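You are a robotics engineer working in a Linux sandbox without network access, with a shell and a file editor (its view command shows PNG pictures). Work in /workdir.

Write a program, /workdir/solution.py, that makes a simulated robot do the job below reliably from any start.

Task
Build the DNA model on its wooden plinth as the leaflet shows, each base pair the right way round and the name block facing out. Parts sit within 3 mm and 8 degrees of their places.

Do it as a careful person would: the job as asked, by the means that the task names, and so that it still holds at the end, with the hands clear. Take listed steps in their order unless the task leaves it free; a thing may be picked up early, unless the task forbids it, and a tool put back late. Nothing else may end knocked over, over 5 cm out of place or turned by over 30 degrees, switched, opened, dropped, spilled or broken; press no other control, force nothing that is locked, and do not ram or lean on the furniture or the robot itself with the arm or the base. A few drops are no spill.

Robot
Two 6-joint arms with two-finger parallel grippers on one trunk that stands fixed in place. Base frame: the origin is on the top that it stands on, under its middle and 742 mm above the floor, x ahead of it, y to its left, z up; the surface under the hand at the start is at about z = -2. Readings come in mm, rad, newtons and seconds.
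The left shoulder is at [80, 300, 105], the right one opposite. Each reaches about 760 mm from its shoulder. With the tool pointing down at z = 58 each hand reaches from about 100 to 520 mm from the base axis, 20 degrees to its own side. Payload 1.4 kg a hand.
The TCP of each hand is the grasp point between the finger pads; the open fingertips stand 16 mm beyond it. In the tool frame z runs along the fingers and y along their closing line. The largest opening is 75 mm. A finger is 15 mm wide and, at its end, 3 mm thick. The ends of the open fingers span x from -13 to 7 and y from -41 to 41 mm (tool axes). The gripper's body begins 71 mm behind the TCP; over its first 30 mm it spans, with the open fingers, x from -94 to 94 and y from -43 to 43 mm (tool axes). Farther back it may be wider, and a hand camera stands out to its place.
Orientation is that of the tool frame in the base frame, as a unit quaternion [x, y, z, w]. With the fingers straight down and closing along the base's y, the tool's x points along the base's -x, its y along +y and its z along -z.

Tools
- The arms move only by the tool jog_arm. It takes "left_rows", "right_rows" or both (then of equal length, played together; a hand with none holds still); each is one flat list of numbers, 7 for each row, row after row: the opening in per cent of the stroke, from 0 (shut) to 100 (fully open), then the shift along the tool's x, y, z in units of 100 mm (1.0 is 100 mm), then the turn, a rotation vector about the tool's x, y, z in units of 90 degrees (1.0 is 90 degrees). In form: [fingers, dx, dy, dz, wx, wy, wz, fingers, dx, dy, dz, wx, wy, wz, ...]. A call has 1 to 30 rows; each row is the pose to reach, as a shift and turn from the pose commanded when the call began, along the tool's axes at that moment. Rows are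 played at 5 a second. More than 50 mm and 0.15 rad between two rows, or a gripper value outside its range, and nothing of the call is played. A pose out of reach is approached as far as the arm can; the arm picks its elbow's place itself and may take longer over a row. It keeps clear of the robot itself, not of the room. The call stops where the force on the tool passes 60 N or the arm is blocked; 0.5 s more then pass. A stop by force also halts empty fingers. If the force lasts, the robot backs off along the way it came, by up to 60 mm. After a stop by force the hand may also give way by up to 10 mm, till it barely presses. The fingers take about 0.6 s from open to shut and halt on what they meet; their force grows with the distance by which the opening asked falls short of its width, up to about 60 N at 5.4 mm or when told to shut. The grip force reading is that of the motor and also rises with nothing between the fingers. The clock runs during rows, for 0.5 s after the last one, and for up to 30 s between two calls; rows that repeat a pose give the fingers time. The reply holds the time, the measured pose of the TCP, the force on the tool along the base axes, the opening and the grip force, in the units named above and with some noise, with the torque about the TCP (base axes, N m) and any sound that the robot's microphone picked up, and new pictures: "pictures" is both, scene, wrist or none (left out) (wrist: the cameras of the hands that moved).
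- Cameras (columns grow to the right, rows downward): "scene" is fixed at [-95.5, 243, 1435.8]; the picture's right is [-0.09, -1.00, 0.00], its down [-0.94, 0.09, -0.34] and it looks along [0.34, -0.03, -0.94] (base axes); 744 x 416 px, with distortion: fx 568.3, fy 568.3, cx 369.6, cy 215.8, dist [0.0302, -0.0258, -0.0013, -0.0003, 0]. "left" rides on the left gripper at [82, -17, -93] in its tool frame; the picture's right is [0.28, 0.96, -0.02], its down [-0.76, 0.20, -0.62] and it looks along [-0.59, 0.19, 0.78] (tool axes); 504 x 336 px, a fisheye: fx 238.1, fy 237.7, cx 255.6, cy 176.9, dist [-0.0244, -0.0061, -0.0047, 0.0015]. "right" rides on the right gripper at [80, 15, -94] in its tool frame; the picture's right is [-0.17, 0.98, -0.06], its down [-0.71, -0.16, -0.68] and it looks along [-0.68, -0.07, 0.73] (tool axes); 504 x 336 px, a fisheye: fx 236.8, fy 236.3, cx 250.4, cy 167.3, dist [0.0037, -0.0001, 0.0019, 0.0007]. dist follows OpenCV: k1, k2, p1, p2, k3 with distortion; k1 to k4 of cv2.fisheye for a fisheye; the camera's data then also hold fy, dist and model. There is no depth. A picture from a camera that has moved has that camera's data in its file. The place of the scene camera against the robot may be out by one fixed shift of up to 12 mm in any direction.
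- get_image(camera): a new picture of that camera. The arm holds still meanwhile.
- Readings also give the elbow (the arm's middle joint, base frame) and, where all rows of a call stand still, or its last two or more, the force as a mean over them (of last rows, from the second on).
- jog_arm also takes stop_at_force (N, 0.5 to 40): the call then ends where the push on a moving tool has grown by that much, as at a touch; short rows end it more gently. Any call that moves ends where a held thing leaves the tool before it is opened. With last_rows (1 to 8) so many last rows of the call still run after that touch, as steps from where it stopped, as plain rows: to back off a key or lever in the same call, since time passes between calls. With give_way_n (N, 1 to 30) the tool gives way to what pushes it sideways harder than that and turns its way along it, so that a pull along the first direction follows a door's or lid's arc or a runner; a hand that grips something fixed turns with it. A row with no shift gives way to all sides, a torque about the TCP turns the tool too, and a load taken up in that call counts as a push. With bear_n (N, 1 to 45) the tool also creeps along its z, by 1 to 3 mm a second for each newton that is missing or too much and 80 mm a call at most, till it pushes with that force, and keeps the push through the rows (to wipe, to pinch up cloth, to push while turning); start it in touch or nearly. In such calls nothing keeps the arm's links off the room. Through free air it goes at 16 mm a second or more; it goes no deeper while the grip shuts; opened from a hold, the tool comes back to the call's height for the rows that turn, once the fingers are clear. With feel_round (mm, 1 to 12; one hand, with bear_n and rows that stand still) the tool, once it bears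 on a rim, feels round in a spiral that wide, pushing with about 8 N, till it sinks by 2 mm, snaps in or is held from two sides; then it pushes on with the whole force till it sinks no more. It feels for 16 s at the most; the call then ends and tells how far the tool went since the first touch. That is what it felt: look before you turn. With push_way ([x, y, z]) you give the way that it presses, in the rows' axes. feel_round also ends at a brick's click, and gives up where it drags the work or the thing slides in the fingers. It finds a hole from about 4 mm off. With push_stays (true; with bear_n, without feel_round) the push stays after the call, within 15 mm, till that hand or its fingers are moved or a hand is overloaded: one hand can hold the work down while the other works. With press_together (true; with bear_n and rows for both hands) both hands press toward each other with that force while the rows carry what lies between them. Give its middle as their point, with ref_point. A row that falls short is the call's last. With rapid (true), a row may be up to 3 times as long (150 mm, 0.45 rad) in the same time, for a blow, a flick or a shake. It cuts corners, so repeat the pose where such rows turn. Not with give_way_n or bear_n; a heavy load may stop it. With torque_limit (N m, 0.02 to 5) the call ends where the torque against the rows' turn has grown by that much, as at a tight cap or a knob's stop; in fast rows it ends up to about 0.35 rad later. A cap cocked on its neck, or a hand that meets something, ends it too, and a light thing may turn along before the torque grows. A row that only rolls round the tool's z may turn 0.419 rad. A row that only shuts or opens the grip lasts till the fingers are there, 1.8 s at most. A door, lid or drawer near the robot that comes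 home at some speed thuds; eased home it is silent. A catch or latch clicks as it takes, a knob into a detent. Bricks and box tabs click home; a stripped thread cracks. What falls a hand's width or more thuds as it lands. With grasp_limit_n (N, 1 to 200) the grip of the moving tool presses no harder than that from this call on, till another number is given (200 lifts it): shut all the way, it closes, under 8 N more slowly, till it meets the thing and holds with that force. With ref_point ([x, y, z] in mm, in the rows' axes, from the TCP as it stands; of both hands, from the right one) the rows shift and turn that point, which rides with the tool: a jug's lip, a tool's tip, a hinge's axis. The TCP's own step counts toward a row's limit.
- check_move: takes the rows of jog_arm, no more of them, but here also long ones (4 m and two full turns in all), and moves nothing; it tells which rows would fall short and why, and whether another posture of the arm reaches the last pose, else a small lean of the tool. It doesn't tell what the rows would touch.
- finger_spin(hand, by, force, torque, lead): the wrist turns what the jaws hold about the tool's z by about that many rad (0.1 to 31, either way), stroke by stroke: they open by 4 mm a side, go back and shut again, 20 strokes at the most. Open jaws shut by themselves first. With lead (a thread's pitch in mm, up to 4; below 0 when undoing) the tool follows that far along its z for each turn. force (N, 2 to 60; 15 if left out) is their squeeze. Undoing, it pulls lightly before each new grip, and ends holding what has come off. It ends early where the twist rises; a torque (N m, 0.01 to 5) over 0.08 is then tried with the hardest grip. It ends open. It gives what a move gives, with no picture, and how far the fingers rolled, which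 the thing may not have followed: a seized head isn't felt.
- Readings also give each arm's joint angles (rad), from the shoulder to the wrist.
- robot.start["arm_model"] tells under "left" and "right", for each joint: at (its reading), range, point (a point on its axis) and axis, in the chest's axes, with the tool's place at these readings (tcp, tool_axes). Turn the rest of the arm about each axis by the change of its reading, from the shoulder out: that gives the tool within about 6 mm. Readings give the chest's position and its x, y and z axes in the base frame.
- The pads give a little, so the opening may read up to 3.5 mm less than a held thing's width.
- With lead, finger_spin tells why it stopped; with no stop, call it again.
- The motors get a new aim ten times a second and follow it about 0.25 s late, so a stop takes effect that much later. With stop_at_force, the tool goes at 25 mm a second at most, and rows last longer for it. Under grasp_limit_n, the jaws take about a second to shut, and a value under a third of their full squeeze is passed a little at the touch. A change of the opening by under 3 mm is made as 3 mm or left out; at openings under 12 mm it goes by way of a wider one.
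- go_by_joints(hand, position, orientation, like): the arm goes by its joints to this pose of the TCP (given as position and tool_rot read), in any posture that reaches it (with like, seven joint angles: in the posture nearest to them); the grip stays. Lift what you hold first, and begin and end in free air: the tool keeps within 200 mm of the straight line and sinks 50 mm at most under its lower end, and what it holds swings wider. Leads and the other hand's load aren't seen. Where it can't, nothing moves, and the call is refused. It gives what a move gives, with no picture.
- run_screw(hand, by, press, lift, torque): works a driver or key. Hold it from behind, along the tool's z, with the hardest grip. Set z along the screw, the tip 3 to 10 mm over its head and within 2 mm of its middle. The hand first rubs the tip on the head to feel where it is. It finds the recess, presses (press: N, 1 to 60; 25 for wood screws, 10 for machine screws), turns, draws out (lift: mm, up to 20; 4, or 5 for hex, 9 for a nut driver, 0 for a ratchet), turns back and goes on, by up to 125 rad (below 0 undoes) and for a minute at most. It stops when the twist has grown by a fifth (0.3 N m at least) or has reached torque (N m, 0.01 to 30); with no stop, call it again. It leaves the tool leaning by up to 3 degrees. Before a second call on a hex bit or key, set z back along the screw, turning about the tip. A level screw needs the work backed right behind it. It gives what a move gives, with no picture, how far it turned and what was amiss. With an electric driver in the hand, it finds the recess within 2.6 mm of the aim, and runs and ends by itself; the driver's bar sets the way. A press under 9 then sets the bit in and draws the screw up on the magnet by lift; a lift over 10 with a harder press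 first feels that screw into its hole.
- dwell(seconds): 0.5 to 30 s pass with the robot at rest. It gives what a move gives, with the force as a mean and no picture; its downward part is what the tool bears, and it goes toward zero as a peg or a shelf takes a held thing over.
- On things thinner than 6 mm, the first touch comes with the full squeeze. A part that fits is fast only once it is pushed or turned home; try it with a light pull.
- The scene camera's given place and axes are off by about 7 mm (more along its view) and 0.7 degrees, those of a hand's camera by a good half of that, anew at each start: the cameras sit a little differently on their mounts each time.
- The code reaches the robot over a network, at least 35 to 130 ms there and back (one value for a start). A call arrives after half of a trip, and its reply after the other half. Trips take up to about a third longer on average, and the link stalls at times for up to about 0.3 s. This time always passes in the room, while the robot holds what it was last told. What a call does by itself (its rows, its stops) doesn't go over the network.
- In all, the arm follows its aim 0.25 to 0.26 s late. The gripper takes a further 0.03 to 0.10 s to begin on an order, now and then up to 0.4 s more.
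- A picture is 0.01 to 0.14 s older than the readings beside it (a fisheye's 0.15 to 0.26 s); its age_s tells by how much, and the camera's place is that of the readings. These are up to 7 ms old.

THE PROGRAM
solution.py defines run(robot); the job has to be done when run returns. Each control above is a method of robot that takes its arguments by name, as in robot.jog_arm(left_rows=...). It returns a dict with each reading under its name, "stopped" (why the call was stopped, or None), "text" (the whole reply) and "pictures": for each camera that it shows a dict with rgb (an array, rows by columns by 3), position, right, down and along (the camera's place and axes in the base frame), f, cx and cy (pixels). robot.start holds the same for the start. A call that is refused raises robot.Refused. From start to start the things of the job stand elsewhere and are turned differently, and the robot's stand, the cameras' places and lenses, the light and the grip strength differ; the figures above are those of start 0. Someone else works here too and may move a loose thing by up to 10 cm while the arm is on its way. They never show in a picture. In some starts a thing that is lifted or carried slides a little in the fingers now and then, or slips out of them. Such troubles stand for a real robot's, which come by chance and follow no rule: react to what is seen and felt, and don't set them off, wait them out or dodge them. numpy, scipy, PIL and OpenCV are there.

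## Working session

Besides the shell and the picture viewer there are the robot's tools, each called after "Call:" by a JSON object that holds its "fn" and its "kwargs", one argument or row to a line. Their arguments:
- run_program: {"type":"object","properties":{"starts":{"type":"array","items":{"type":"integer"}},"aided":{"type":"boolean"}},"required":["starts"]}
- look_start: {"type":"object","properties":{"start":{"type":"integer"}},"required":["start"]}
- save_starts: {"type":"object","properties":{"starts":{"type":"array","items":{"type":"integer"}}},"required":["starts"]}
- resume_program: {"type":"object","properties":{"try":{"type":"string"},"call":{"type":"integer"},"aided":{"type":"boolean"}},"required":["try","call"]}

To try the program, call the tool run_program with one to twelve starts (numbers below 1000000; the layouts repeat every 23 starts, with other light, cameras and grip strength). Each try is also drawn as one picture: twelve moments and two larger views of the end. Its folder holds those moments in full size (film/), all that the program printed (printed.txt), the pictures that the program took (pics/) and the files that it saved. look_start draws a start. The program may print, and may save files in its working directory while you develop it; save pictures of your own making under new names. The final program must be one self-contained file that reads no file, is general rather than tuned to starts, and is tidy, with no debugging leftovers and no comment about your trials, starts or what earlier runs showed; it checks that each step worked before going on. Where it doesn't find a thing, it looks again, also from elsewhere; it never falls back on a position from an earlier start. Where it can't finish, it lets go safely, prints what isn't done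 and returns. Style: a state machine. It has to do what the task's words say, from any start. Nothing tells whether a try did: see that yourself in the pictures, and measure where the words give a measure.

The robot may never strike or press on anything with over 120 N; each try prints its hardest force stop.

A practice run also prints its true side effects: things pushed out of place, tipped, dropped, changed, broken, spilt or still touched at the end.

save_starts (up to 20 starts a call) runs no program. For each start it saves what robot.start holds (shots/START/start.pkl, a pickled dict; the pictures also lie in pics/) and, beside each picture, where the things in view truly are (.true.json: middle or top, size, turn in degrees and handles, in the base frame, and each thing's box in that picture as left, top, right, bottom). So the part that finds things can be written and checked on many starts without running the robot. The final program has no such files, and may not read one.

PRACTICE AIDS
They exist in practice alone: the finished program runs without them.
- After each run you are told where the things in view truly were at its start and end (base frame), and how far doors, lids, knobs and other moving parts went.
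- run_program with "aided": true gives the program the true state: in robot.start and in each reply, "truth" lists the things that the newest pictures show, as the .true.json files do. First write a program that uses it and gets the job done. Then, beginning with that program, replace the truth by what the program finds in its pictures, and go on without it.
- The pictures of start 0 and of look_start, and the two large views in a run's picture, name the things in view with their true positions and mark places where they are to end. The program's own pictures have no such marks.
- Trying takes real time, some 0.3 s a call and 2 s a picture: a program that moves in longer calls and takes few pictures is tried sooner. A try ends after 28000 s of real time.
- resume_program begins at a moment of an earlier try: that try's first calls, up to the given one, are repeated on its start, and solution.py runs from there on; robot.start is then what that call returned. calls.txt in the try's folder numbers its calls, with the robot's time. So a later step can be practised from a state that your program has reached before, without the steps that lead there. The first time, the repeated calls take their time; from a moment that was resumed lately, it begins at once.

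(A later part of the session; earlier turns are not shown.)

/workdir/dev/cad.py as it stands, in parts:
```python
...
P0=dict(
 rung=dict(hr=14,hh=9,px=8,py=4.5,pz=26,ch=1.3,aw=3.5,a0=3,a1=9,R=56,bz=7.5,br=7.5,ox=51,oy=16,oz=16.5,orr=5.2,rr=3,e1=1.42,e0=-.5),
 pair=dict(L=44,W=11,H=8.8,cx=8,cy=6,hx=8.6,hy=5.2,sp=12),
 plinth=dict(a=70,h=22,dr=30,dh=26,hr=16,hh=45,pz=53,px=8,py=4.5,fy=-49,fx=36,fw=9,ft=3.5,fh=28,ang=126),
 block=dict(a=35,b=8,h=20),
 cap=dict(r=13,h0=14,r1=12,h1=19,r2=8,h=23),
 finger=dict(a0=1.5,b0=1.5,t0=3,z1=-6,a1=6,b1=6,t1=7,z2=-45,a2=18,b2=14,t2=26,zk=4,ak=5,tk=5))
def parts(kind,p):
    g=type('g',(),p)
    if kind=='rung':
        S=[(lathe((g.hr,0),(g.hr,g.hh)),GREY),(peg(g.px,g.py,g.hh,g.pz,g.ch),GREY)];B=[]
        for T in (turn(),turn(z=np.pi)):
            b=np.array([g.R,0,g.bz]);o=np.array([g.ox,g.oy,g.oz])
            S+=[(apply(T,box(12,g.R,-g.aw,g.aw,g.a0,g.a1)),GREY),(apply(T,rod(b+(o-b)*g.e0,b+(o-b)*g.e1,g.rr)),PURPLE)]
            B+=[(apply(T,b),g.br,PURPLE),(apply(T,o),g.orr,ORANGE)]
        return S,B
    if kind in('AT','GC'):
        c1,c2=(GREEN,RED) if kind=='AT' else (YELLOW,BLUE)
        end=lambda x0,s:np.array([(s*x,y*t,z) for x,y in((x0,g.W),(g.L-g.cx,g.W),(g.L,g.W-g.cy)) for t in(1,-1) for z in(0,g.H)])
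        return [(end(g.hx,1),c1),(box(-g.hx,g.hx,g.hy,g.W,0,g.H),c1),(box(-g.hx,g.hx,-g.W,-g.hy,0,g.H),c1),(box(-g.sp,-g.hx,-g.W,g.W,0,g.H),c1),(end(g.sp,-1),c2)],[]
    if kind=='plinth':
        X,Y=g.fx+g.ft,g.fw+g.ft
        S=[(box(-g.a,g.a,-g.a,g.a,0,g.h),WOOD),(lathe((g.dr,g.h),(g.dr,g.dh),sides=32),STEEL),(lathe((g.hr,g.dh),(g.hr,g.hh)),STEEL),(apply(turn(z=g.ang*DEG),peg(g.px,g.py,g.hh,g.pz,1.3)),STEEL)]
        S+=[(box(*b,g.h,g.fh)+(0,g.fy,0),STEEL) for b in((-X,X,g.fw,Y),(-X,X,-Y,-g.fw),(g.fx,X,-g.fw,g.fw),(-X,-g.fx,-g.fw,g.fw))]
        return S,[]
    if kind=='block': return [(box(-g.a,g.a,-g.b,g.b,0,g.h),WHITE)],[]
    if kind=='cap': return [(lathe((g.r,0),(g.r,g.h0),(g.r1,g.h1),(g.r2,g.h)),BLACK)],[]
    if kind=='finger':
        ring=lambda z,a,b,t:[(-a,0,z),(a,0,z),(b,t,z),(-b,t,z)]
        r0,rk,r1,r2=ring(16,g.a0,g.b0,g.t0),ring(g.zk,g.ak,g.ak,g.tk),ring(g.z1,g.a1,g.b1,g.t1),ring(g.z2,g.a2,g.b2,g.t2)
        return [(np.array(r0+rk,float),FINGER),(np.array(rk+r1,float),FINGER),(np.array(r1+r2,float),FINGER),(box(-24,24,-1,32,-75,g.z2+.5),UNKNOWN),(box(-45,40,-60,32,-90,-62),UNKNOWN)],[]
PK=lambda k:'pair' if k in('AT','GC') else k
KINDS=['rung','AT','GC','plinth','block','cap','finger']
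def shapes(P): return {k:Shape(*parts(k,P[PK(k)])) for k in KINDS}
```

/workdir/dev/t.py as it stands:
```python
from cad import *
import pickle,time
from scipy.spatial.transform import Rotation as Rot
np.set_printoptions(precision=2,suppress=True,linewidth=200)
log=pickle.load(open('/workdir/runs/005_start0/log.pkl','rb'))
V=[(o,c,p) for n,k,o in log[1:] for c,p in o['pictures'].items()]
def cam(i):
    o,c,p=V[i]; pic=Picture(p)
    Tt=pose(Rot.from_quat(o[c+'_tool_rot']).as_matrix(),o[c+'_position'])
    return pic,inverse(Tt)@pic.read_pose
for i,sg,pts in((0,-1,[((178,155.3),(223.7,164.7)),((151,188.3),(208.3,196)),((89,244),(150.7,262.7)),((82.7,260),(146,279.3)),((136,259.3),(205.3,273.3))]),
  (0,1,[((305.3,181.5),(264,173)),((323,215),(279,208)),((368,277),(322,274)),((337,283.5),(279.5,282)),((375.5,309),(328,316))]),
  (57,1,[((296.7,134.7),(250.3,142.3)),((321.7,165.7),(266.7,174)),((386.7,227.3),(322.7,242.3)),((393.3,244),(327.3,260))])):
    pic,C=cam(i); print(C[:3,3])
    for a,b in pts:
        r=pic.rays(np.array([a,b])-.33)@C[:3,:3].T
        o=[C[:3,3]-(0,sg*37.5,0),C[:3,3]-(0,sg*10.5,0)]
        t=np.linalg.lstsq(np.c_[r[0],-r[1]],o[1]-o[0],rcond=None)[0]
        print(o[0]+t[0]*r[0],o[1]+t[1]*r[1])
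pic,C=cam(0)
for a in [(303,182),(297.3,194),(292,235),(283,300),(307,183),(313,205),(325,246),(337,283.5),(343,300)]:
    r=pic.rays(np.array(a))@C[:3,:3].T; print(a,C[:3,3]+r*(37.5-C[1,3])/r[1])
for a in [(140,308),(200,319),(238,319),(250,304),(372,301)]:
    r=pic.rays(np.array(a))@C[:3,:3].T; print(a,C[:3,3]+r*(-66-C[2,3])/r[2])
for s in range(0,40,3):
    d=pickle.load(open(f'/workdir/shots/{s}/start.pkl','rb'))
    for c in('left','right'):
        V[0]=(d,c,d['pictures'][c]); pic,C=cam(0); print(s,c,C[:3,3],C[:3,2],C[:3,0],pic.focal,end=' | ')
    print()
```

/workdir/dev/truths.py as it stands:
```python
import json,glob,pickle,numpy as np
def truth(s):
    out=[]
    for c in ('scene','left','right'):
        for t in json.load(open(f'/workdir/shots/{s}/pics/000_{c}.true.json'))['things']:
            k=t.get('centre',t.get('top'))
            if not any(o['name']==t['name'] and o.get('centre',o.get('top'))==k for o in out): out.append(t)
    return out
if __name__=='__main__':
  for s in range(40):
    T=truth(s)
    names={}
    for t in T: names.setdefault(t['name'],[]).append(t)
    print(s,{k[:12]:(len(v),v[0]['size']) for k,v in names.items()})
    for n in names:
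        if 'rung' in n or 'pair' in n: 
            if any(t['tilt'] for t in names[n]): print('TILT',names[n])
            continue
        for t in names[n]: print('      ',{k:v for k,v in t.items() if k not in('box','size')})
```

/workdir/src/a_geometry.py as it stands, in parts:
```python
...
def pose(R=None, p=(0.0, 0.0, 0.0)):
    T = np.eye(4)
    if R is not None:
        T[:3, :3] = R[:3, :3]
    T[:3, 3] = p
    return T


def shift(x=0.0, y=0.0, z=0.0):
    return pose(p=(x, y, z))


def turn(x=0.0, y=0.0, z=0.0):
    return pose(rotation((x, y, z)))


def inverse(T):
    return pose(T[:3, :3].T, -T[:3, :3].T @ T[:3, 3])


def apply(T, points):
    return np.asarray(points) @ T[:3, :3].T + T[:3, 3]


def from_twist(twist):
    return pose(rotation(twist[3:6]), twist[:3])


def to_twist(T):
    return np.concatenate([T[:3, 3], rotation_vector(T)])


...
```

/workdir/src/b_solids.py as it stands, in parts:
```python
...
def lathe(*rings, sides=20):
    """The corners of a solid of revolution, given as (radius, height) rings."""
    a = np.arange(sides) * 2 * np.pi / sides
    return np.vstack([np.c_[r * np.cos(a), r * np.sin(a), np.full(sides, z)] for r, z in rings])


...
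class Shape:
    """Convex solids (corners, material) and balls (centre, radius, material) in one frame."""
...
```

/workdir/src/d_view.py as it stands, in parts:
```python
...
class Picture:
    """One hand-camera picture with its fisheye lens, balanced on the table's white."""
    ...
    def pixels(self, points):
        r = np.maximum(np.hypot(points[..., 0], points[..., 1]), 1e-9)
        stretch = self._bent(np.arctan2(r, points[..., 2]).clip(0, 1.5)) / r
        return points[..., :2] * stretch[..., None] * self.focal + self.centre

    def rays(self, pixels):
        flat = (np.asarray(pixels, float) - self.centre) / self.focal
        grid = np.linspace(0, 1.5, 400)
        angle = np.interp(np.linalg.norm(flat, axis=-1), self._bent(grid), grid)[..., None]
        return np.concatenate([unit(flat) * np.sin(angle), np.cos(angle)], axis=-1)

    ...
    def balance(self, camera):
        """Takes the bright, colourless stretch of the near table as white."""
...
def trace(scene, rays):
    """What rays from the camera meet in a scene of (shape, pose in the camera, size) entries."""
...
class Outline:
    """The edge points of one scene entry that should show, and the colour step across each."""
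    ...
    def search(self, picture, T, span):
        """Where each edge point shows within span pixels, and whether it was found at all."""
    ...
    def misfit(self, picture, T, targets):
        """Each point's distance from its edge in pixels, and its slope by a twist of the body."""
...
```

```bash
cd /workdir/dev; python3 - <<'E'
s=open('cad.py').read()
a=s.index(" finger=dict("); b=s.index("def parts")
s=s[:a]+" finger=dict(n0=2,m0=2,f0=-6,g0=-6,t0=3,z1=-14,n1=2,m1=2,f1=-26,g1=-26,t1=7.5,z2=-51,n2=2,m2=2,f2=-52,g2=-52,t2=23,i1=0,i2=1))\n"+s[b:]
a=s.index("    if kind=='finger'"); b=s.index("PK=")
s=s[:a]+'''    if kind in('finger','fingerm'):
        ring=lambda z,n,m,f,gg,i,t:[(n,i,z),(f,i,z),(m,t,z),(gg,t,z)]
        r0,r1,r2=ring(16,g.n0,g.m0,g.f0,g.g0,0,g.t0),ring(g.z1,g.n1,g.m1,g.f1,g.g1,g.i1,g.t1),ring(g.z2,g.n2,g.m2,g.f2,g.g2,g.i2,g.t2)
        m=np.array([1,1 if kind=='finger' else -1,1])
        return [(np.array(r0+r1,float)*m,FINGER),(np.array(r1+r2,float)*m,FINGER),(box(-60,5,-1,27,-75,-47)*m,UNKNOWN),(box(-94,8,-45,28,-100,-59)*m,UNKNOWN)],[]
'''+s[b:]
s=s.replace("PK=lambda k:'pair' if k in('AT','GC') else k","PK=lambda k:'pair' if k in('AT','GC') else 'finger' if k=='fingerm' else k").replace("'cap','finger']","'cap','finger','fingerm']")
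s+='''
import pickle,time
from scipy.spatial.transform import Rotation as Rot
from scipy.spatial import cKDTree
np.set_printoptions(precision=2,suppress=True,linewidth=200)
def dshape(kind,p,names):
    def flat(p):
        S,B=parts(kind,p); return np.vstack([s[0] for s in S]),np.array([b[0] for b in B]).reshape(-1,3),np.array([b[1] for b in B])
    f0=flat(p); D=[[],[],[]]
    for n in names:
        f1=flat({**p,n:p[n]+1e-3})
        for d,a,b in zip(D,f0,f1): d.append((b-a)/1e-3)
    return [np.array(d) for d in D]
def dpoints(sh,D,ol,size):
    if not hasattr(sh,'tree'): sh.tree=cKDTree(np.c_[sh.edge_points,sh.edge_solid*100.])
    P=ol.points/size; out=np.zeros((len(D[0]),len(P),3))
    fl=ol.solids<sh.solid_count
    k=sh.tree.query(np.c_[P[fl],ol.solids[fl]*100.])[1]
    out[:,fl]=D[0][:,sh.edge_ends[k,0]]*(1-sh.edge_share[k])+D[0][:,sh.edge_ends[k,1]]*sh.edge_share[k]
    s=ol.solids[~fl]
    if len(s): out[:,~fl]=D[1][:,s-sh.solid_count]+D[2][:,s-sh.solid_count,None]*((P[~fl]-sh.centres[s])/sh.radii[s,None])
    return out*size
def toolpose(o,c): return pose(Rot.from_quat(o[c+'_tool_rot']).as_matrix(),o[c+'_position'])
def overlay(pic,scene,up,sc=2,only=None):
    im=cv2.resize((np.sqrt(pic.rgb[:,:,::-1].clip(0,9))*220).clip(0,255).astype(np.uint8),None,fx=sc,fy=sc,interpolation=cv2.INTER_CUBIC)
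    for n in (range(len(scene)) if only is None else only):
        ol=Outline(pic,scene,n,up)
        for u in pic.pixels(apply(scene[n][1],ol.points)): 
            x,y=((u+.5)*sc).astype(int); im[y-1:y+1,x-1:x+1]=(0,0,255)
    return im
def load_P():
    P={k:dict(v) for k,v in P0.items()}
    if os.path.exists('/workdir/dev/P.json'):
        for k,v in json.load(open('/workdir/dev/P.json')).items(): P[k].update({a:b for a,b in v.items() if a in P[k]})
    return P
'''
open('cad.py','w').write(s)
E
cat > fitfinger.py <<'E'
from cad import *
P=load_P()
log=pickle.load(open('/workdir/runs/005_start0/log.pkl','rb'))
V=[(o,c,p) for n,k,o in log[1:] for c,p in o['pictures'].items()]
groups=[[V[i] for i in (0,1,2,3,4,6,9,10,11)],[V[i] for i in (57,58,59,60,61,65,66)]]
for s in range(1,40):
    d=pickle.load(open(f'/workdir/shots/{s}/start.pkl','rb'))
    groups+=[[(d,c,d['pictures'][c])] for c in('left','right')]
G=[]
for g in groups:
    pics=[Picture(p) for o,c,p in g]
    for p in pics: p.balance(p.read_pose)
    M=inverse(pics[0].read_pose)@toolpose(*g[0][:2])
    G.append(dict(pics=pics,gaps=[o[c+'_finger_gap'] for o,c,p in g],M0=M,M=M.copy()))
names=[n for n in P['finger'] if n[0]!='g']; p0=np.array([P0['finger'][n] for n in names])
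for it,span in enumerate([12,10,8,6,5,4,3,3,2,2,2,2]):
    p=P['finger']
    for i in '012': p['g'+i]=p['f'+i]
    SH=[Shape(*parts(k,p)) for k in('finger','fingerm')]; D=[dshape(k,p,names) for k in('finger','fingerm')]
    n=len(names)+1; N=n+6*len(G); H=np.zeros((N,N)); b=np.zeros(N); Q=[]
    for gi,g in enumerate(G):
        idx=np.r_[0:n,n+6*gi:n+6*gi+6]; q=[]
        for pic,gap in zip(g['pics'],g['gaps']):
            scene=[(SH[0],g['M']@shift(y=gap/2),1.),(SH[1],g['M']@shift(y=-gap/2),1.)]
            for f in(0,1):
                ol=Outline(pic,scene,f,UP); T=scene[f][1]
                tg,found=ol.search(pic,T,span); off,J=ol.misfit(pic,T,tg)
                Js=np.einsum('knj,nj->nk',dpoints(SH[f],D[f],ol,1.),J[:,:3])
                J=np.c_[Js,0*off,J[:,:3],np.cross(ol.points+(0,gap/2*(1-2*f),0),J[:,:3])]
                wd=0.3*span; w=found/(1+(off/wd)**2)**2/wd**2
                H[np.ix_(idx,idx)]+=(J.T*w)@J; b[idx]-=(J.T*w)@off; q.append(np.mean(found&(abs(off)<.7)))
        K=1/np.r_[[2.5]*3,[.25*DEG]*3]**2; i=idx[n:]
        H[i,i]+=K; b[i]-=K*to_twist(inverse(g['M0'])@g['M']); Q.append(np.mean(q))
    i=np.arange(n); H[i,i]+=1/3**2; b[:n-1]-=(np.array([p[k] for k in names])-p0)/9
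    x=np.linalg.solve(H,b)
    for k,d in zip(names,x): p[k]+=d
    for gi,g in enumerate(G): g['M']=g['M']@from_twist(x[n+6*gi:n+6*gi+6])
    print(span,np.mean(Q).round(2),Q[:2])
print({k:round(float(v),2) for k,v in p.items()})
E=np.array([to_twist(inverse(g['M0'])@g['M']) for g in G]); E[:,3:]/=DEG
print(E[:8],E.mean(0),E.std(0),np.array(Q))
json.dump(P,open('P.json','w'))
ims=[]
for gi,k in((0,0),(0,3),(1,0),(1,3)):
    g=G[gi];gap=g['gaps'][k]
    ims.append(overlay(g['pics'][k],[(SH[0],g['M']@shift(y=gap/2),1.),(SH[1],g['M']@shift(y=-gap/2),1.)],UP,3)[360:860,300:1100])
cv2.imwrite('/workdir/view/a.png',np.vstack([np.hstack(ims[:2]),np.hstack(ims[2:])]))
E
python3 fitfinger.py
```

```text
12 0.08 [np.float64(0.17666466263763375), np.float64(0.0016233766233766235)]
10 0.42 [np.float64(0.7742061750032758), np.float64(0.25868609505318235)]
8 0.75 [np.float64(0.8356844115341153), np.float64(0.8768578654080892)]
6 0.89 [np.float64(0.8394707688230569), np.float64(0.9296529663113805)]
5 0.93 [np.float64(0.842964036572634), np.float64(0.9331291248280141)]
4 0.94 [np.float64(0.8404069936298662), np.float64(0.9347833677365804)]
3 0.94 [np.float64(0.8467609647003139), np.float64(0.9318135219479505)]
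3 0.94 [np.float64(0.8409454283324518), np.float64(0.9261932710141219)]
2 0.94 [np.float64(0.8390682773975124), np.float64(0.9291746717800962)]
2 0.95 [np.float64(0.8476374160455958), np.float64(0.9319538249829823)]
2 0.95 [np.float64(0.8437023352004266), np.float64(0.9323383556444643)]
2 0.95 [np.float64(0.8457081147486022), np.float64(0.9314460201780308)]
{'n0': 6.23, 'm0': 6.47, 'f0': -5.37, 'g0': -5.38, 't0': 2.71, 'z1': -10.71, 'n1': 5.02, 'm1': 6.34, 'f1': -28.87, 'g1': -28.88, 't1': 7.58, 'z2': -47.49, 'n2': 7.86, 'm2': 6.31, 'f2': -62.48, 'g2': -62.09, 't2': 22.95, 'i1': 0.79, 'i2': 3.4}
[[-4.83  1.68  2.43  0.25  0.05 -0.29]
 [-6.64 -5.06 -1.29  0.51 -0.03  0.05]
 [-1.27 -1.47  3.93  0.58 -0.13 -0.08]
 [-0.91 -0.65 -1.67 -0.25  0.02  0.07]
 [-1.9  -3.06 -2.41  0.18 -0.25 -0.02]
 [-0.89 -0.82  1.28 -0.09 -0.14  0.14]
 [-7.14  0.02  6.86 -0.12 -0.26  0.38]
 [-0.85  1.11 -3.99  0.18 -0.04  0.14]] [ 0.12  0.06 -1.28  0.08  0.01  0.02] [3.96 2.41 4.09 0.23 0.18 0.17] [0.85 0.93 0.96 0.97 0.99 0.94 0.99 0.89 0.97 0.85 0.9  0.8  0.99 0.94 0.99 0.9  0.94 0.94 0.99 0.99 1.   0.88 0.99 0.98 1.   0.99 0.98 0.93 0.98 0.98 0.98 1.   0.98 0.93 0.87 0.88 0.99 0.94 0.89
 1.   0.97 0.94 0.97 0.99 0.85 0.99 0.9  0.89 0.95 0.98 0.98 0.89 0.98 0.9  0.97 0.88 0.95 0.84 0.99 0.97 0.99 0.97 0.96 0.98 0.96 0.98 1.   0.96 1.   0.94 0.99 0.98 0.99 0.98 0.97 0.99 0.99 1.
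 0.98 0.82]
```

View /workdir/view/a.png

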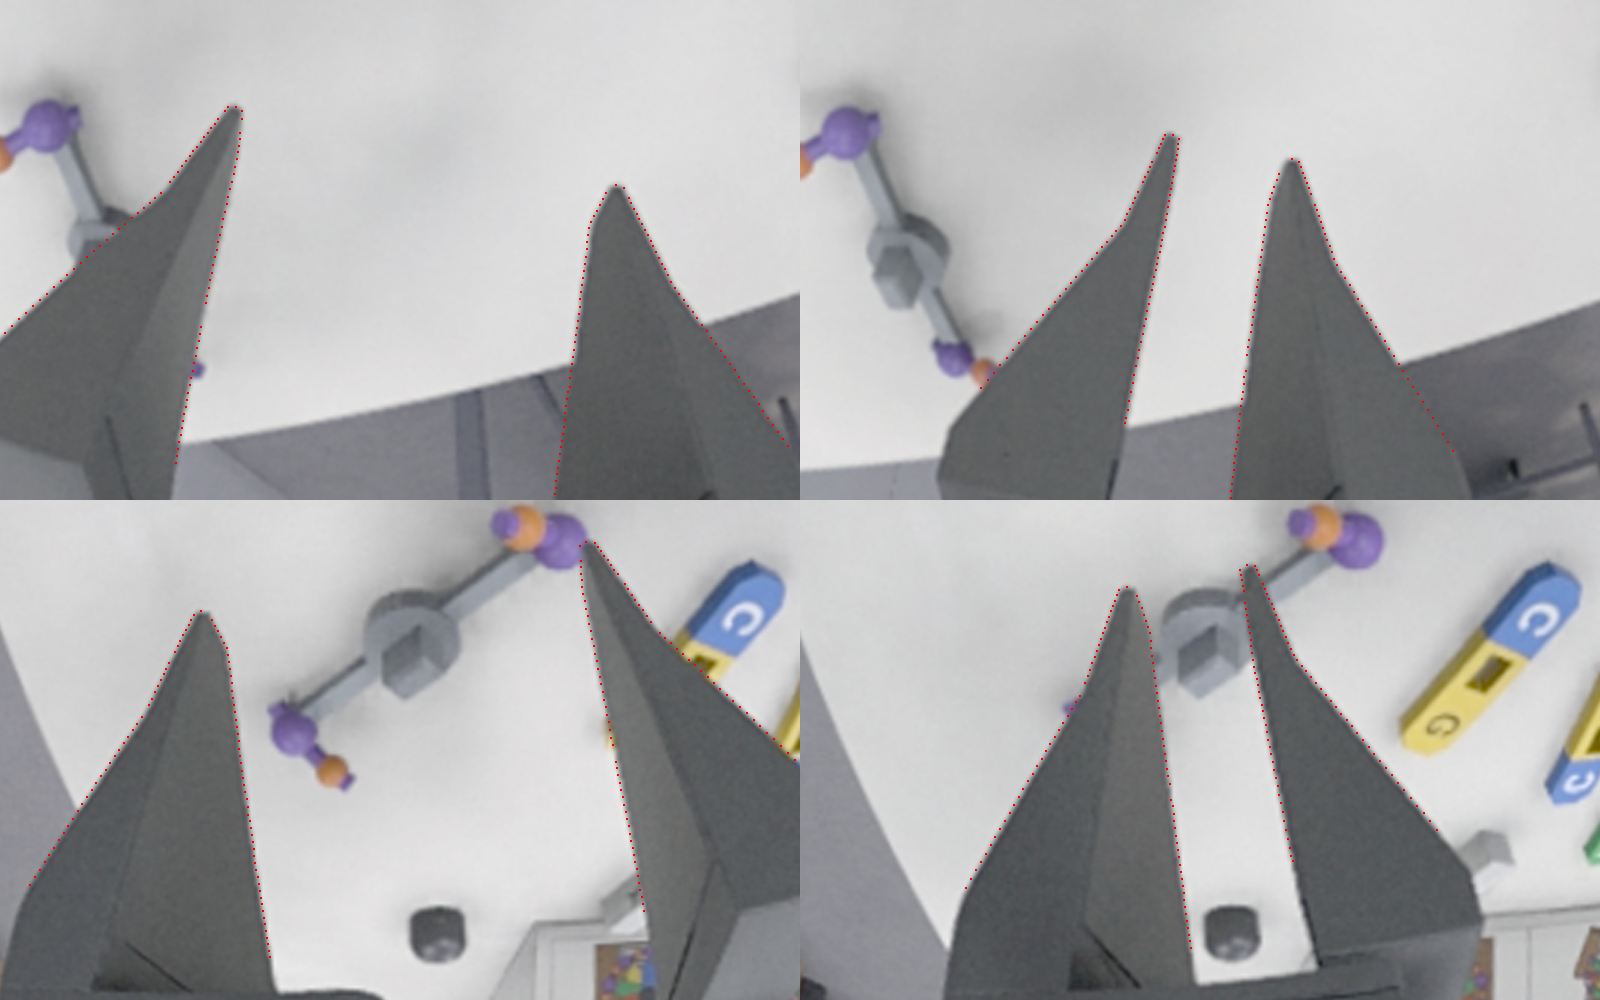

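```bash
cd /workdir/dev; cat >> cad.py <<'E'
def classify(pic):
    hsv=cv2.cvtColor(cv2.GaussianBlur(pic.rgb,(0,0),0.7),cv2.COLOR_RGB2HSV); h,s,v=hsv[...,0],hsv[...,1],hsv[...,2]
    L=np.where(v>0.55,TABLE,np.where(v>0.27,GREY,BLACK))
    sat=(s>0.33)&(s*v>0.1)
    for m,a,b in((RED,340,361),(RED,0,6),(ORANGE,6,22),(WOOD,22,38),(YELLOW,38,70),(GREEN,90,170),(BLUE,205,238),(PURPLE,245,295)): L[sat&(h>=a)&(h<b)]=m
    return L
KN={'model plinth':'plinth','name block':'block','backbone rung':'rung','green and red base pair':'AT','yellow and blue base pair':'GC'}
def Ad(T):
    R,p=T[:3,:3],T[:3,3]; A=np.zeros((6,6)); A[:3,:3]=A[3:,3:]=R; A[:3,3:]=np.cross(p,R.T).T; return A
E
cat > fitkit.py <<'E'
from cad import *
from truths import truth
P=load_P(); SH=shapes(P); S=138.1/140
log=pickle.load(open('/workdir/runs/005_start0/log.pkl','rb'))
V=[(o,c,p) for n,k,o in log[1:] for c,p in o['pictures'].items()]
B=[[KN[t['name']],shift(*t['centre'][:2],-2)@turn(z=t['yaw']*DEG),.3] for t in truth(0)]
for b in B:
    if abs(b[1][0,3]-365)<1: b[2]=3
B+=[[k,shift(x,y,-2)@turn(z=a*DEG),30] for k,x,y,a in(('cap',505,-235,0),)]
B0=[b[1].copy() for b in B]
HE={'left':[-4.83,1.68,2.43,.25*DEG,.05*DEG,-.29*DEG],'right':[-6.64,-5.06,-1.29,.51*DEG,0,0]}
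pics=[Picture(p) for o,c,p in V]
for p in pics: p.balance(p.read_pose)
MM={c:inverse(pics[i].read_pose)@toolpose(V[i][0],c)@from_twist(HE[c]) for i,c in((0,'left'),(57,'right'))}
def mkscene(i,C):
    o,c,p=V[i]; g=o[c+'_finger_gap']/2
    return [(SH[k],inverse(C)@T,S) for k,T,_ in B]+[(SH['finger'],MM[c]@shift(y=g),1.),(SH['fingerm'],MM[c]@shift(y=-g),1.)]
if os.path.exists('cams.pkl') and len(sys.argv)>1: Cs,B=pickle.load(open('cams.pkl','rb')); spans=[5,4,3,3,2,2,2]
else:
  Cs=[]; spans=[10,8,8,6,6,5,4,4,3,3,2,2,2]
  for i,pic in enumerate(pics):
    L=classify(pic); C=pic.read_pose@inverse(MM[V[i][1]]@inverse(inverse(pic.read_pose)@toolpose(*V[i][:2])))
    px=np.mgrid[0:504:3,0:336:3].reshape(2,-1).T; rays=pic.rays(px)
    m=trace(mkscene(i,C),rays)[3]; k=np.isin(m,(PURPLE,GREEN,RED,YELLOW,BLUE))|(np.isin(m,(WOOD,))&(np.arange(len(m))%11==0))
    best=(-1,None)
    for a in itertools.product(np.arange(-7,7.1,1),np.arange(-7,7.1,1),(-3,0,3)):
        R=turn(*(np.array(a)*DEG)); u=pic.pixels(rays[k]@R[:3,:3]).round().astype(int).clip(0,(503,335))
        sc=(L[u[:,1],u[:,0]]==m[k]).sum()
        if sc>best[0]: best=(sc,C@R)
    Cs.append(best[1])
Cp=[c.copy() for c in Cs]
names=[(k,n) for k in('rung','pair','plinth','block','cap') for n in P[k]]
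ns=len(names); nb=ns+3*len(B); N=nb+6*len(V)
for it,span in enumerate(spans):
    SH=shapes(P); D={k:dshape(k,P[PK(k)],list(P[PK(k)])) for k in KINDS[:6]}
    H=np.zeros((N,N)); g=np.zeros(N); Q=[];RES={}
    for i,pic in enumerate(pics):
        scene=mkscene(i,Cs[i]); q=[]
        for j,(k,Tb,_) in enumerate(B):
            T=scene[j][1]
            if np.linalg.norm(T[:3,3])>400 or (_==3 and i>72): continue
            ol=Outline(pic,scene,j,Cs[i][2,:3],0.1)
            if len(ol.points)<12: continue
            sp=span*(2 if k=='cap' and it<6 and len(spans)>9 else 1)
            tg,found=ol.search(pic,T,sp); off,J=ol.misfit(pic,T,tg)
            Js=np.einsum('knj,nj->nk',dpoints(SH[k],D[k],ol,S),J[:,:3])
            idx=np.r_[[a for a,n in enumerate(names) if n[0]==PK(k)],ns+3*j:ns+3*j+3,nb+6*i:nb+6*i+6]
            J=np.c_[Js,J[:,[0,1,5]],-J@Ad(inverse(T))]
            wd=0.3*sp; w=found*ol.trust/(1+(off/wd)**2)**2/wd**2
            H[np.ix_(idx,idx)]+=(J.T*w)@J; g[idx]-=(J.T*w)@off; q+=list(found&(abs(off)<.9)); RES.setdefault(k,[]).extend(np.where(found,off,9)[ol.trust==1])
        ii=np.arange(nb+6*i,nb+6*i+6); K=1/np.r_[[8]*3,[3*DEG]*3]**2; H[ii,ii]+=K; g[ii]-=K*to_twist(inverse(Cp[i])@Cs[i]); Q.append(np.mean(q) if q else 0)
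    for j,b in enumerate(B):
        ii=np.arange(ns+3*j,ns+3*j+3); K=5/np.array([b[2],b[2],b[2]*DEG])**2; H[ii,ii]+=K; g[ii]-=K*to_twist(inverse(B0[j])@b[1])[[0,1,5]]
    ii=np.arange(ns); H[ii,ii]+=1e4 if it<2 and len(spans)>9 else 2
    x=np.linalg.solve(H,g)
    for (k,n),d in zip(names,x): P[k][n]+=d
    for j,b in enumerate(B): d=x[ns+3*j:]; b[1]=b[1]@from_twist([d[0],d[1],0,0,0,d[2]])
    Cs=[C@from_twist(x[nb+6*i:nb+6*i+6]) for i,C in enumerate(Cs)]
    print(span,np.mean(Q).round(3),{k:round(float(np.median(np.abs(v))),2) for k,v in RES.items()})
print(np.array(Q))
for k in P: print(k,{a:round(float(b),2) for a,b in P[k].items()})
print(np.array([to_twist(inverse(a)@b[1])[[0,1,5]]/[1,1,DEG] for a,b in zip(B0,B)]).T)
json.dump(P,open('P.json','w')); pickle.dump((Cs,B),open('cams.pkl','wb'))
pickle.dump([(V[i][1],V[i][0][V[i][1]+'_joint angles'],V[i][0].get('qcmd'),pics[i].read_pose,Cs[i],H[nb+6*i:nb+6*i+6,nb+6*i:nb+6*i+6],Q[i],MM[V[i][1]],toolpose(*V[i][:2])) for i in range(len(V))],open('poses0.pkl','wb'))
ims=[overlay(pics[i],mkscene(i,Cs[i]),Cs[i][2,:3]) for i in (10,36,47,76)]
cv2.imwrite('/workdir/view/a.png',np.vstack([np.hstack(ims[:2]),np.hstack(ims[2:])]))
E
time python3 fitkit.py
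```

```text
10 0.244 {'rung': 2.37, 'plinth': 3.04, 'AT': 1.52, 'GC': 1.1, 'block': 1.91, 'cap': 6.75}
8 0.504 {'rung': 1.42, 'plinth': 1.97, 'AT': 0.45, 'GC': 0.43, 'block': 0.67, 'cap': 1.48}
8 0.596 {'rung': 1.11, 'plinth': 1.54, 'AT': 0.34, 'GC': 0.33, 'block': 0.37, 'cap': 1.05}
6 0.818 {'rung': 0.35, 'plinth': 0.43, 'AT': 0.13, 'GC': 0.13, 'block': 0.2, 'cap': 0.4}
6 0.847 {'rung': 0.23, 'plinth': 0.3, 'AT': 0.12, 'GC': 0.12, 'block': 0.17, 'cap': 0.17}
5 0.859 {'rung': 0.21, 'plinth': 0.28, 'AT': 0.11, 'GC': 0.12, 'block': 0.17, 'cap': 0.15}
4 0.862 {'rung': 0.19, 'plinth': 0.27, 'AT': 0.11, 'GC': 0.12, 'block': 0.17, 'cap': 0.14}
4 0.86 {'rung': 0.18, 'plinth': 0.26, 'AT': 0.11, 'GC': 0.11, 'block': 0.17, 'cap': 0.1}
3 0.864 {'rung': 0.18, 'plinth': 0.26, 'AT': 0.11, 'GC': 0.11, 'block': 0.16, 'cap': 0.1}
3 0.863 {'rung': 0.17, 'plinth': 0.25, 'AT': 0.1, 'GC': 0.11, 'block': 0.16, 'cap': 0.1}
2 0.865 {'rung': 0.17, 'plinth': 0.25, 'AT': 0.1, 'GC': 0.11, 'block': 0.16, 'cap': 0.1}
2 0.864 {'rung': 0.16, 'plinth': 0.24, 'AT': 0.1, 'GC': 0.11, 'block': 0.16, 'cap': 0.09}
2 0.864 {'rung': 0.16, 'plinth': 0.23, 'AT': 0.1, 'GC': 0.11, 'block': 0.16, 'cap': 0.09}
[0.79 0.81 0.81 0.82 0.81 0.81 0.8  0.89 0.88 0.88 0.87 0.86 0.91 0.89 0.91 0.87 0.78 0.8  0.67 0.89 0.82 0.85 0.92 0.89 0.8  0.85 0.8  0.81 0.85 0.88 0.76 0.78 0.94 0.81 0.88 0.84 0.84 0.87 0.9
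 0.89 0.9  0.89 0.89 0.88 0.9  0.92 0.98 0.89 0.86 0.85 0.94 0.91 0.92 0.97 0.93 0.93 0.83 0.99 1.   0.99 0.99 1.   1.   0.99 1.   0.2  0.17 0.99 0.   0.98 0.98 0.97 0.88 0.96 0.98 0.92 0.96 0.87
 0.89 0.93 0.94 0.98 0.94]
rung {'hr': 14.96, 'hh': 9.42, 'px': 7.93, 'py': 4.97, 'pz': 25.44, 'ch': 1.61, 'aw': 3.98, 'a0': 1.97, 'a1': 7.55, 'R': 54.97, 'bz': 9.44, 'br': 8.1, 'ox': 52.49, 'oy': 16.07, 'oz': 18.38, 'orr': 5.69, 'rr': 3.51, 'e1': 1.43, 'e0': -0.62}
pair {'L': 43.62, 'W': 10.8, 'H': 8.01, 'cx': 6.83, 'cy': 4.99, 'hx': 8.25, 'hy': 5.32, 'sp': 11.99}
plinth {'a': 69.2, 'h': 19.58, 'dr': 28.63, 'dh': 27.76, 'hr': 15.1, 'hh': 45.68, 'pz': 52.05, 'px': 8.05, 'py': 5.12, 'fy': -52.76, 'fx': 36.08, 'fw': 8.76, 'ft': 3.46, 'fh': 26.43, 'ang': 124.49}
block {'a': 34.84, 'b': 7.97, 'h': 18.71}
cap {'r': 14.62, 'h0': 15.52, 'r1': 12.16, 'h1': 20.2, 'r2': 6.84, 'h': 23.27}
finger {'n0': 6.23, 'm0': 6.47, 'f0': -5.37, 'g0': -5.38, 't0': 2.71, 'z1': -10.71, 'n1': 5.02, 'm1': 6.34, 'f1': -28.87, 'g1': -28.88, 't1': 7.58, 'z2': -47.49, 'n2': 7.86, 'm2': 6.31, 'f2': -62.48, 'g2': -62.09, 't2': 22.95, 'i1': 0.79, 'i2': 3.4}
[[ 0.52 -0.02  0.34 -0.02  0.15  0.37 -0.14 -0.29 -0.07 -0.32 -0.27  0.07 -0.28 -0.27  0.34 -0.42  1.08]
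 [-0.15  0.32  0.11  0.17  0.06  0.41 -0.25  0.12  0.02  0.33 -0.16 -0.2   0.34 -0.3  -0.29  0.25 -4.69]
 [-0.18 -0.14  0.13  0.18 -0.13 -0.13  0.4  -0.08  0.02 -0.27  0.38  0.12  0.16 -0.23 -0.03 -0.26 -2.05]]
real	0m30.611s
user	0m30.159s
sys	0m0.672s
```

View /workdir/view/a.png

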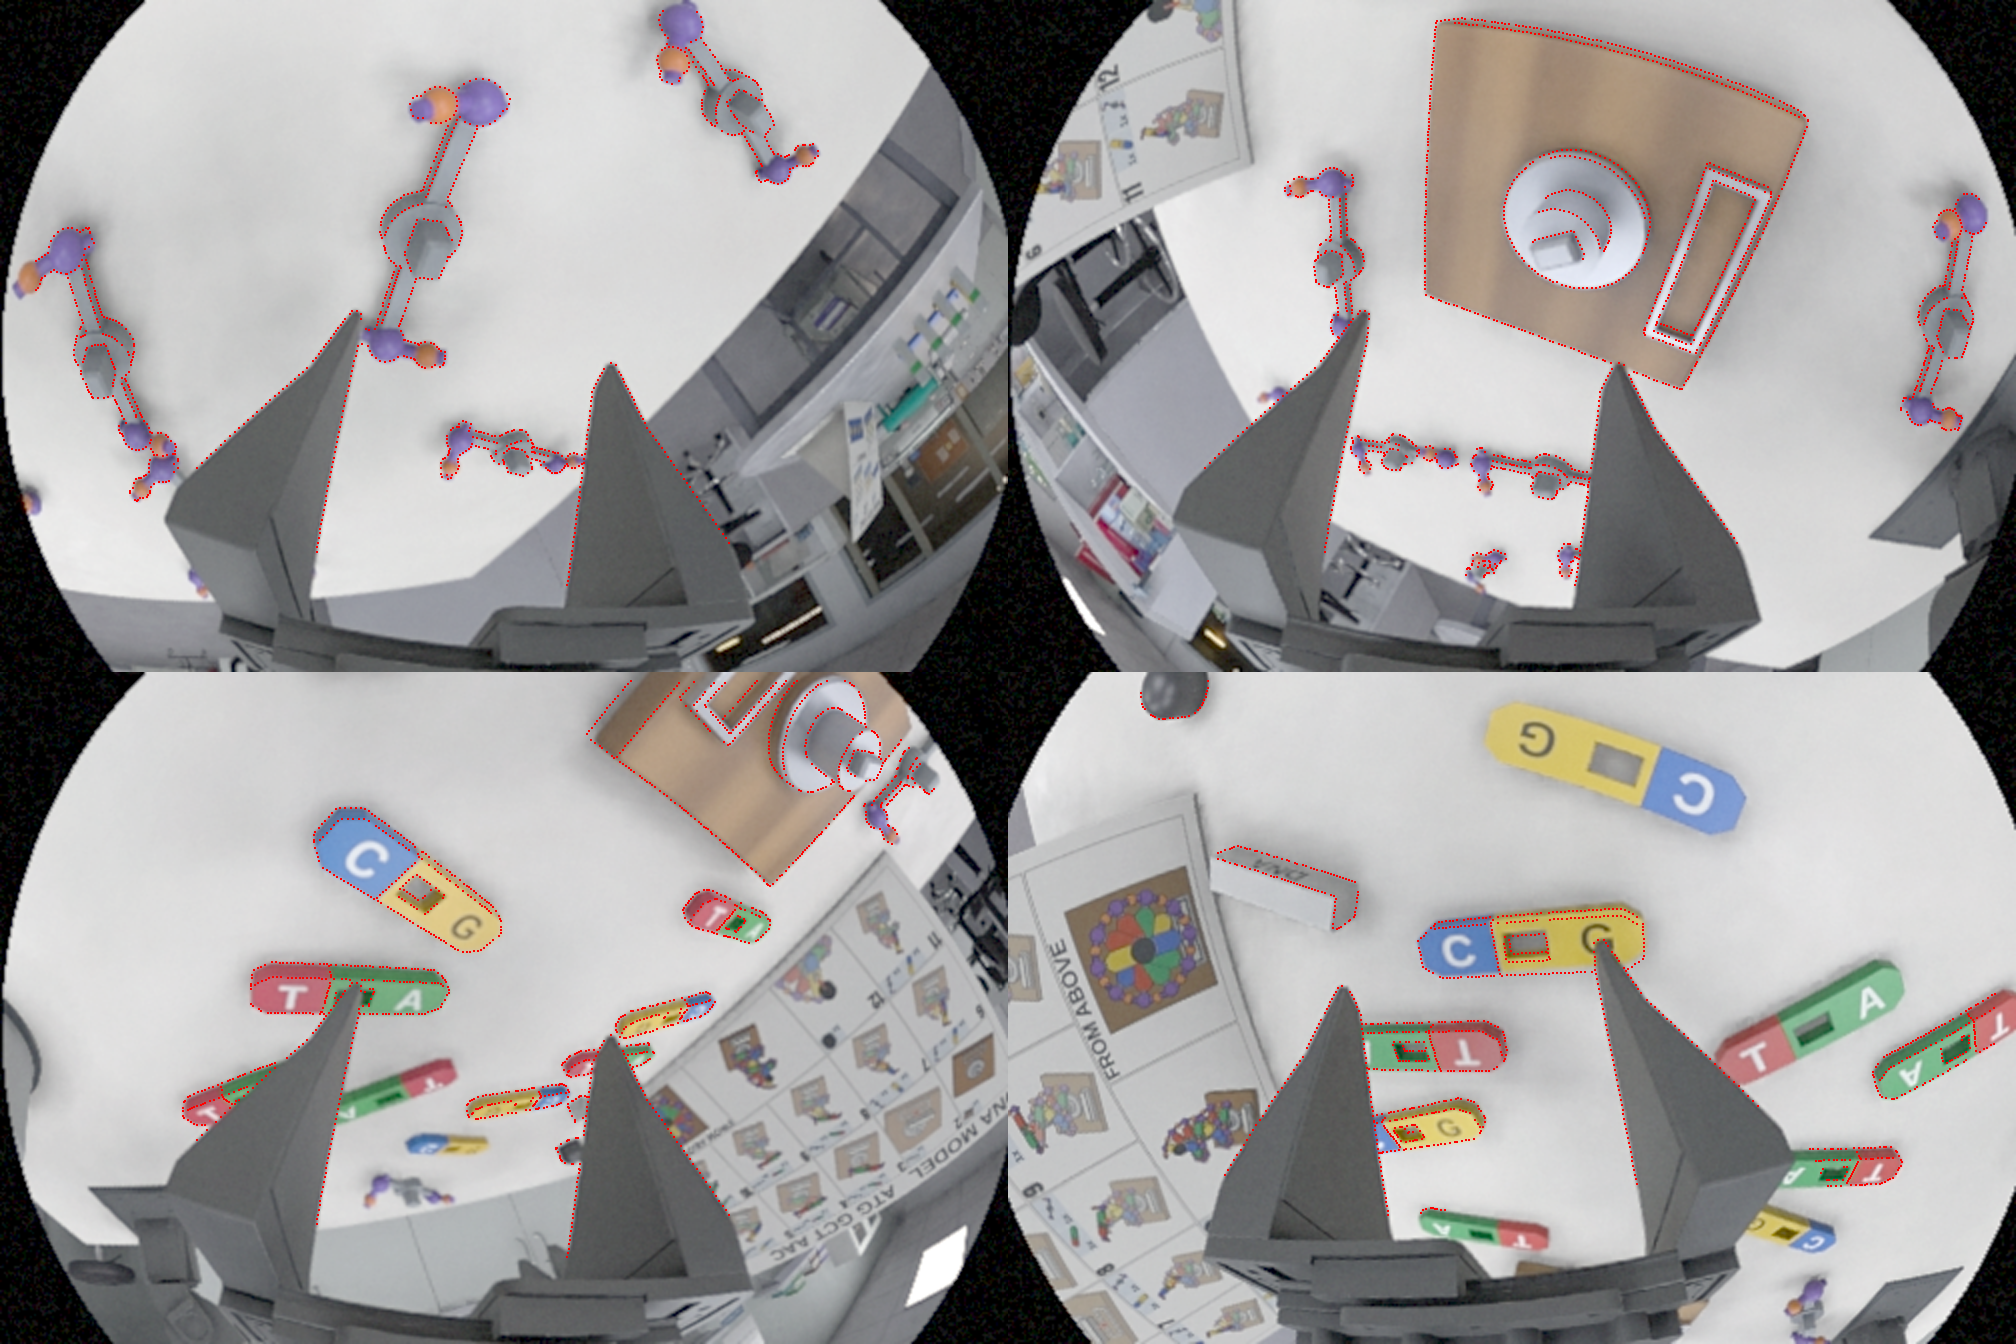

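```bash
cd /workdir/dev; python3 - <<'E'
s=open('cad.py').read()
s=s.replace("e1=1.42,e0=-.5","ex=50.5,ey=23,ez=22,sx=54.3,sy=-9.5,sz=4.5,ac=.8")
s=s.replace("(apply(T,box(12,g.R,-g.aw,g.aw,g.a0,g.a1)),GREY),(apply(T,rod(b+(o-b)*g.e0,b+(o-b)*g.e1,g.rr)),PURPLE)]","(apply(T,box(12,g.R,-g.aw,g.aw,g.a0,g.a1)),GREY)]+[(apply(T,rod(u,v,g.rr)),PURPLE) for u,v in((b,o),(o,(g.ex,g.ey,g.ez)),(b,(g.sx,g.sy,g.sz)))]")
s=s.replace("ang=126)","ang=126,bev=1.2,dr2=27,dh0=25)")
s=s.replace("(box(-g.a,g.a,-g.a,g.a,0,g.h),WOOD),(lathe((g.dr,g.h),(g.dr,g.dh),sides=32),STEEL)","(peg(g.a,g.a,0,g.h,g.bev),WOOD),(lathe((g.dr,g.h),(g.dr,g.dh),sides=32),STEEL)")
open('cad.py','w').write(s)
import json
P=json.load(open('P.json')); P['plinth'].update(h=22,a=70,dr=29,dh=26); json.dump(P,open('P.json','w'))
s=open('fitkit.py').read()
s=s[:s.index('ims=[overlay')]+'''
ims=[]
for i,j in ((10,6),(12,6),(8,6),(13,6),(36,0),(47,0),(38,0),(40,0)):
    sc=mkscene(i,Cs[i]); u=pics[i].pixels(apply(sc[j][1],[0,0,15.])); im=cv2.copyMakeBorder(overlay(pics[i],sc,Cs[i][2,:3],3),300,300,300,300,0)
    x,y=(u.clip(0,(503,335))*3).astype(int)+300; ims.append(im[y-280:y+280,x-245:x+245])
cv2.imwrite('/workdir/view/a.png',np.vstack([np.hstack(ims[:4]),np.hstack(ims[4:])]))
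'''
open('fitkit.py','w').write(s)
E
python3 fitkit.py 1 >/dev/null; python3 fitkit.py 1 | tail -14
```

```text
2 0.885 {'rung': 0.14, 'plinth': 0.2, 'AT': 0.1, 'GC': 0.11, 'block': 0.15, 'cap': 0.09}
2 0.885 {'rung': 0.14, 'plinth': 0.19, 'AT': 0.1, 'GC': 0.11, 'block': 0.15, 'cap': 0.09}
[0.85 0.87 0.87 0.87 0.86 0.86 0.86 0.93 0.93 0.91 0.91 0.91 0.95 0.94 0.96 0.9  0.83 0.83 0.74 0.95 0.88 0.87 0.95 0.92 0.83 0.88 0.85 0.87 0.91 0.91 0.83 0.84 0.94 0.85 0.89 0.84 0.85 0.88 0.91
 0.9  0.91 0.92 0.91 0.89 0.92 0.91 0.98 0.9  0.87 0.87 0.95 0.91 0.94 0.98 0.93 0.94 0.83 0.99 1.   0.99 0.99 1.   1.   0.99 1.   0.19 0.19 0.99 0.   0.98 0.98 0.96 0.89 0.96 0.98 0.92 0.97 0.87
 0.9  0.93 0.94 0.98 0.94]
rung {'hr': 14.97, 'hh': 9.4, 'px': 7.93, 'py': 4.98, 'pz': 25.4, 'ch': 1.58, 'aw': 3.99, 'a0': 1.98, 'a1': 7.55, 'R': 55.0, 'bz': 9.44, 'br': 8.09, 'ox': 52.59, 'oy': 16.07, 'oz': 18.35, 'orr': 5.68, 'rr': 3.5, 'ex': 50.05, 'ey': 22.71, 'ez': 22.02, 'sx': 54.14, 'sy': -9.9, 'sz': 3.71, 'ac': 0.8}
pair {'L': 43.62, 'W': 10.8, 'H': 8.02, 'cx': 6.82, 'cy': 5.0, 'hx': 8.25, 'hy': 5.32, 'sp': 11.99}
plinth {'a': 69.47, 'h': 20.51, 'dr': 28.16, 'dh': 28.48, 'hr': 15.14, 'hh': 45.56, 'pz': 52.31, 'px': 8.04, 'py': 5.02, 'fy': -52.87, 'fx': 36.0, 'fw': 8.69, 'ft': 3.58, 'fh': 26.34, 'ang': 123.87, 'bev': 1.53, 'dr2': 27.0, 'dh0': 25.0}
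block {'a': 34.83, 'b': 7.98, 'h': 18.71}
cap {'r': 14.6, 'h0': 15.67, 'r1': 11.88, 'h1': 20.45, 'r2': 6.03, 'h': 23.49}
finger {'n0': 6.23, 'm0': 6.47, 'f0': -5.37, 'g0': -5.38, 't0': 2.71, 'z1': -10.71, 'n1': 5.02, 'm1': 6.34, 'f1': -28.87, 'g1': -28.88, 't1': 7.58, 'z2': -47.49, 'n2': 7.86, 'm2': 6.31, 'f2': -62.48, 'g2': -62.09, 't2': 22.95, 'i1': 0.79, 'i2': 3.4}
[[ 0.49 -0.03  0.31 -0.02  0.15  0.4  -0.19 -0.29 -0.04 -0.32 -0.25  0.07 -0.25 -0.28  0.36 -0.43  0.97]
 [-0.03  0.29  0.1   0.18  0.01  0.41 -0.29  0.12 -0.06  0.33 -0.15 -0.17  0.32 -0.28 -0.27  0.23 -4.71]
 [-0.2  -0.14  0.14  0.18 -0.11 -0.14  0.41 -0.07 -0.   -0.27  0.4   0.11  0.17 -0.24 -0.06 -0.25 -1.59]]
```

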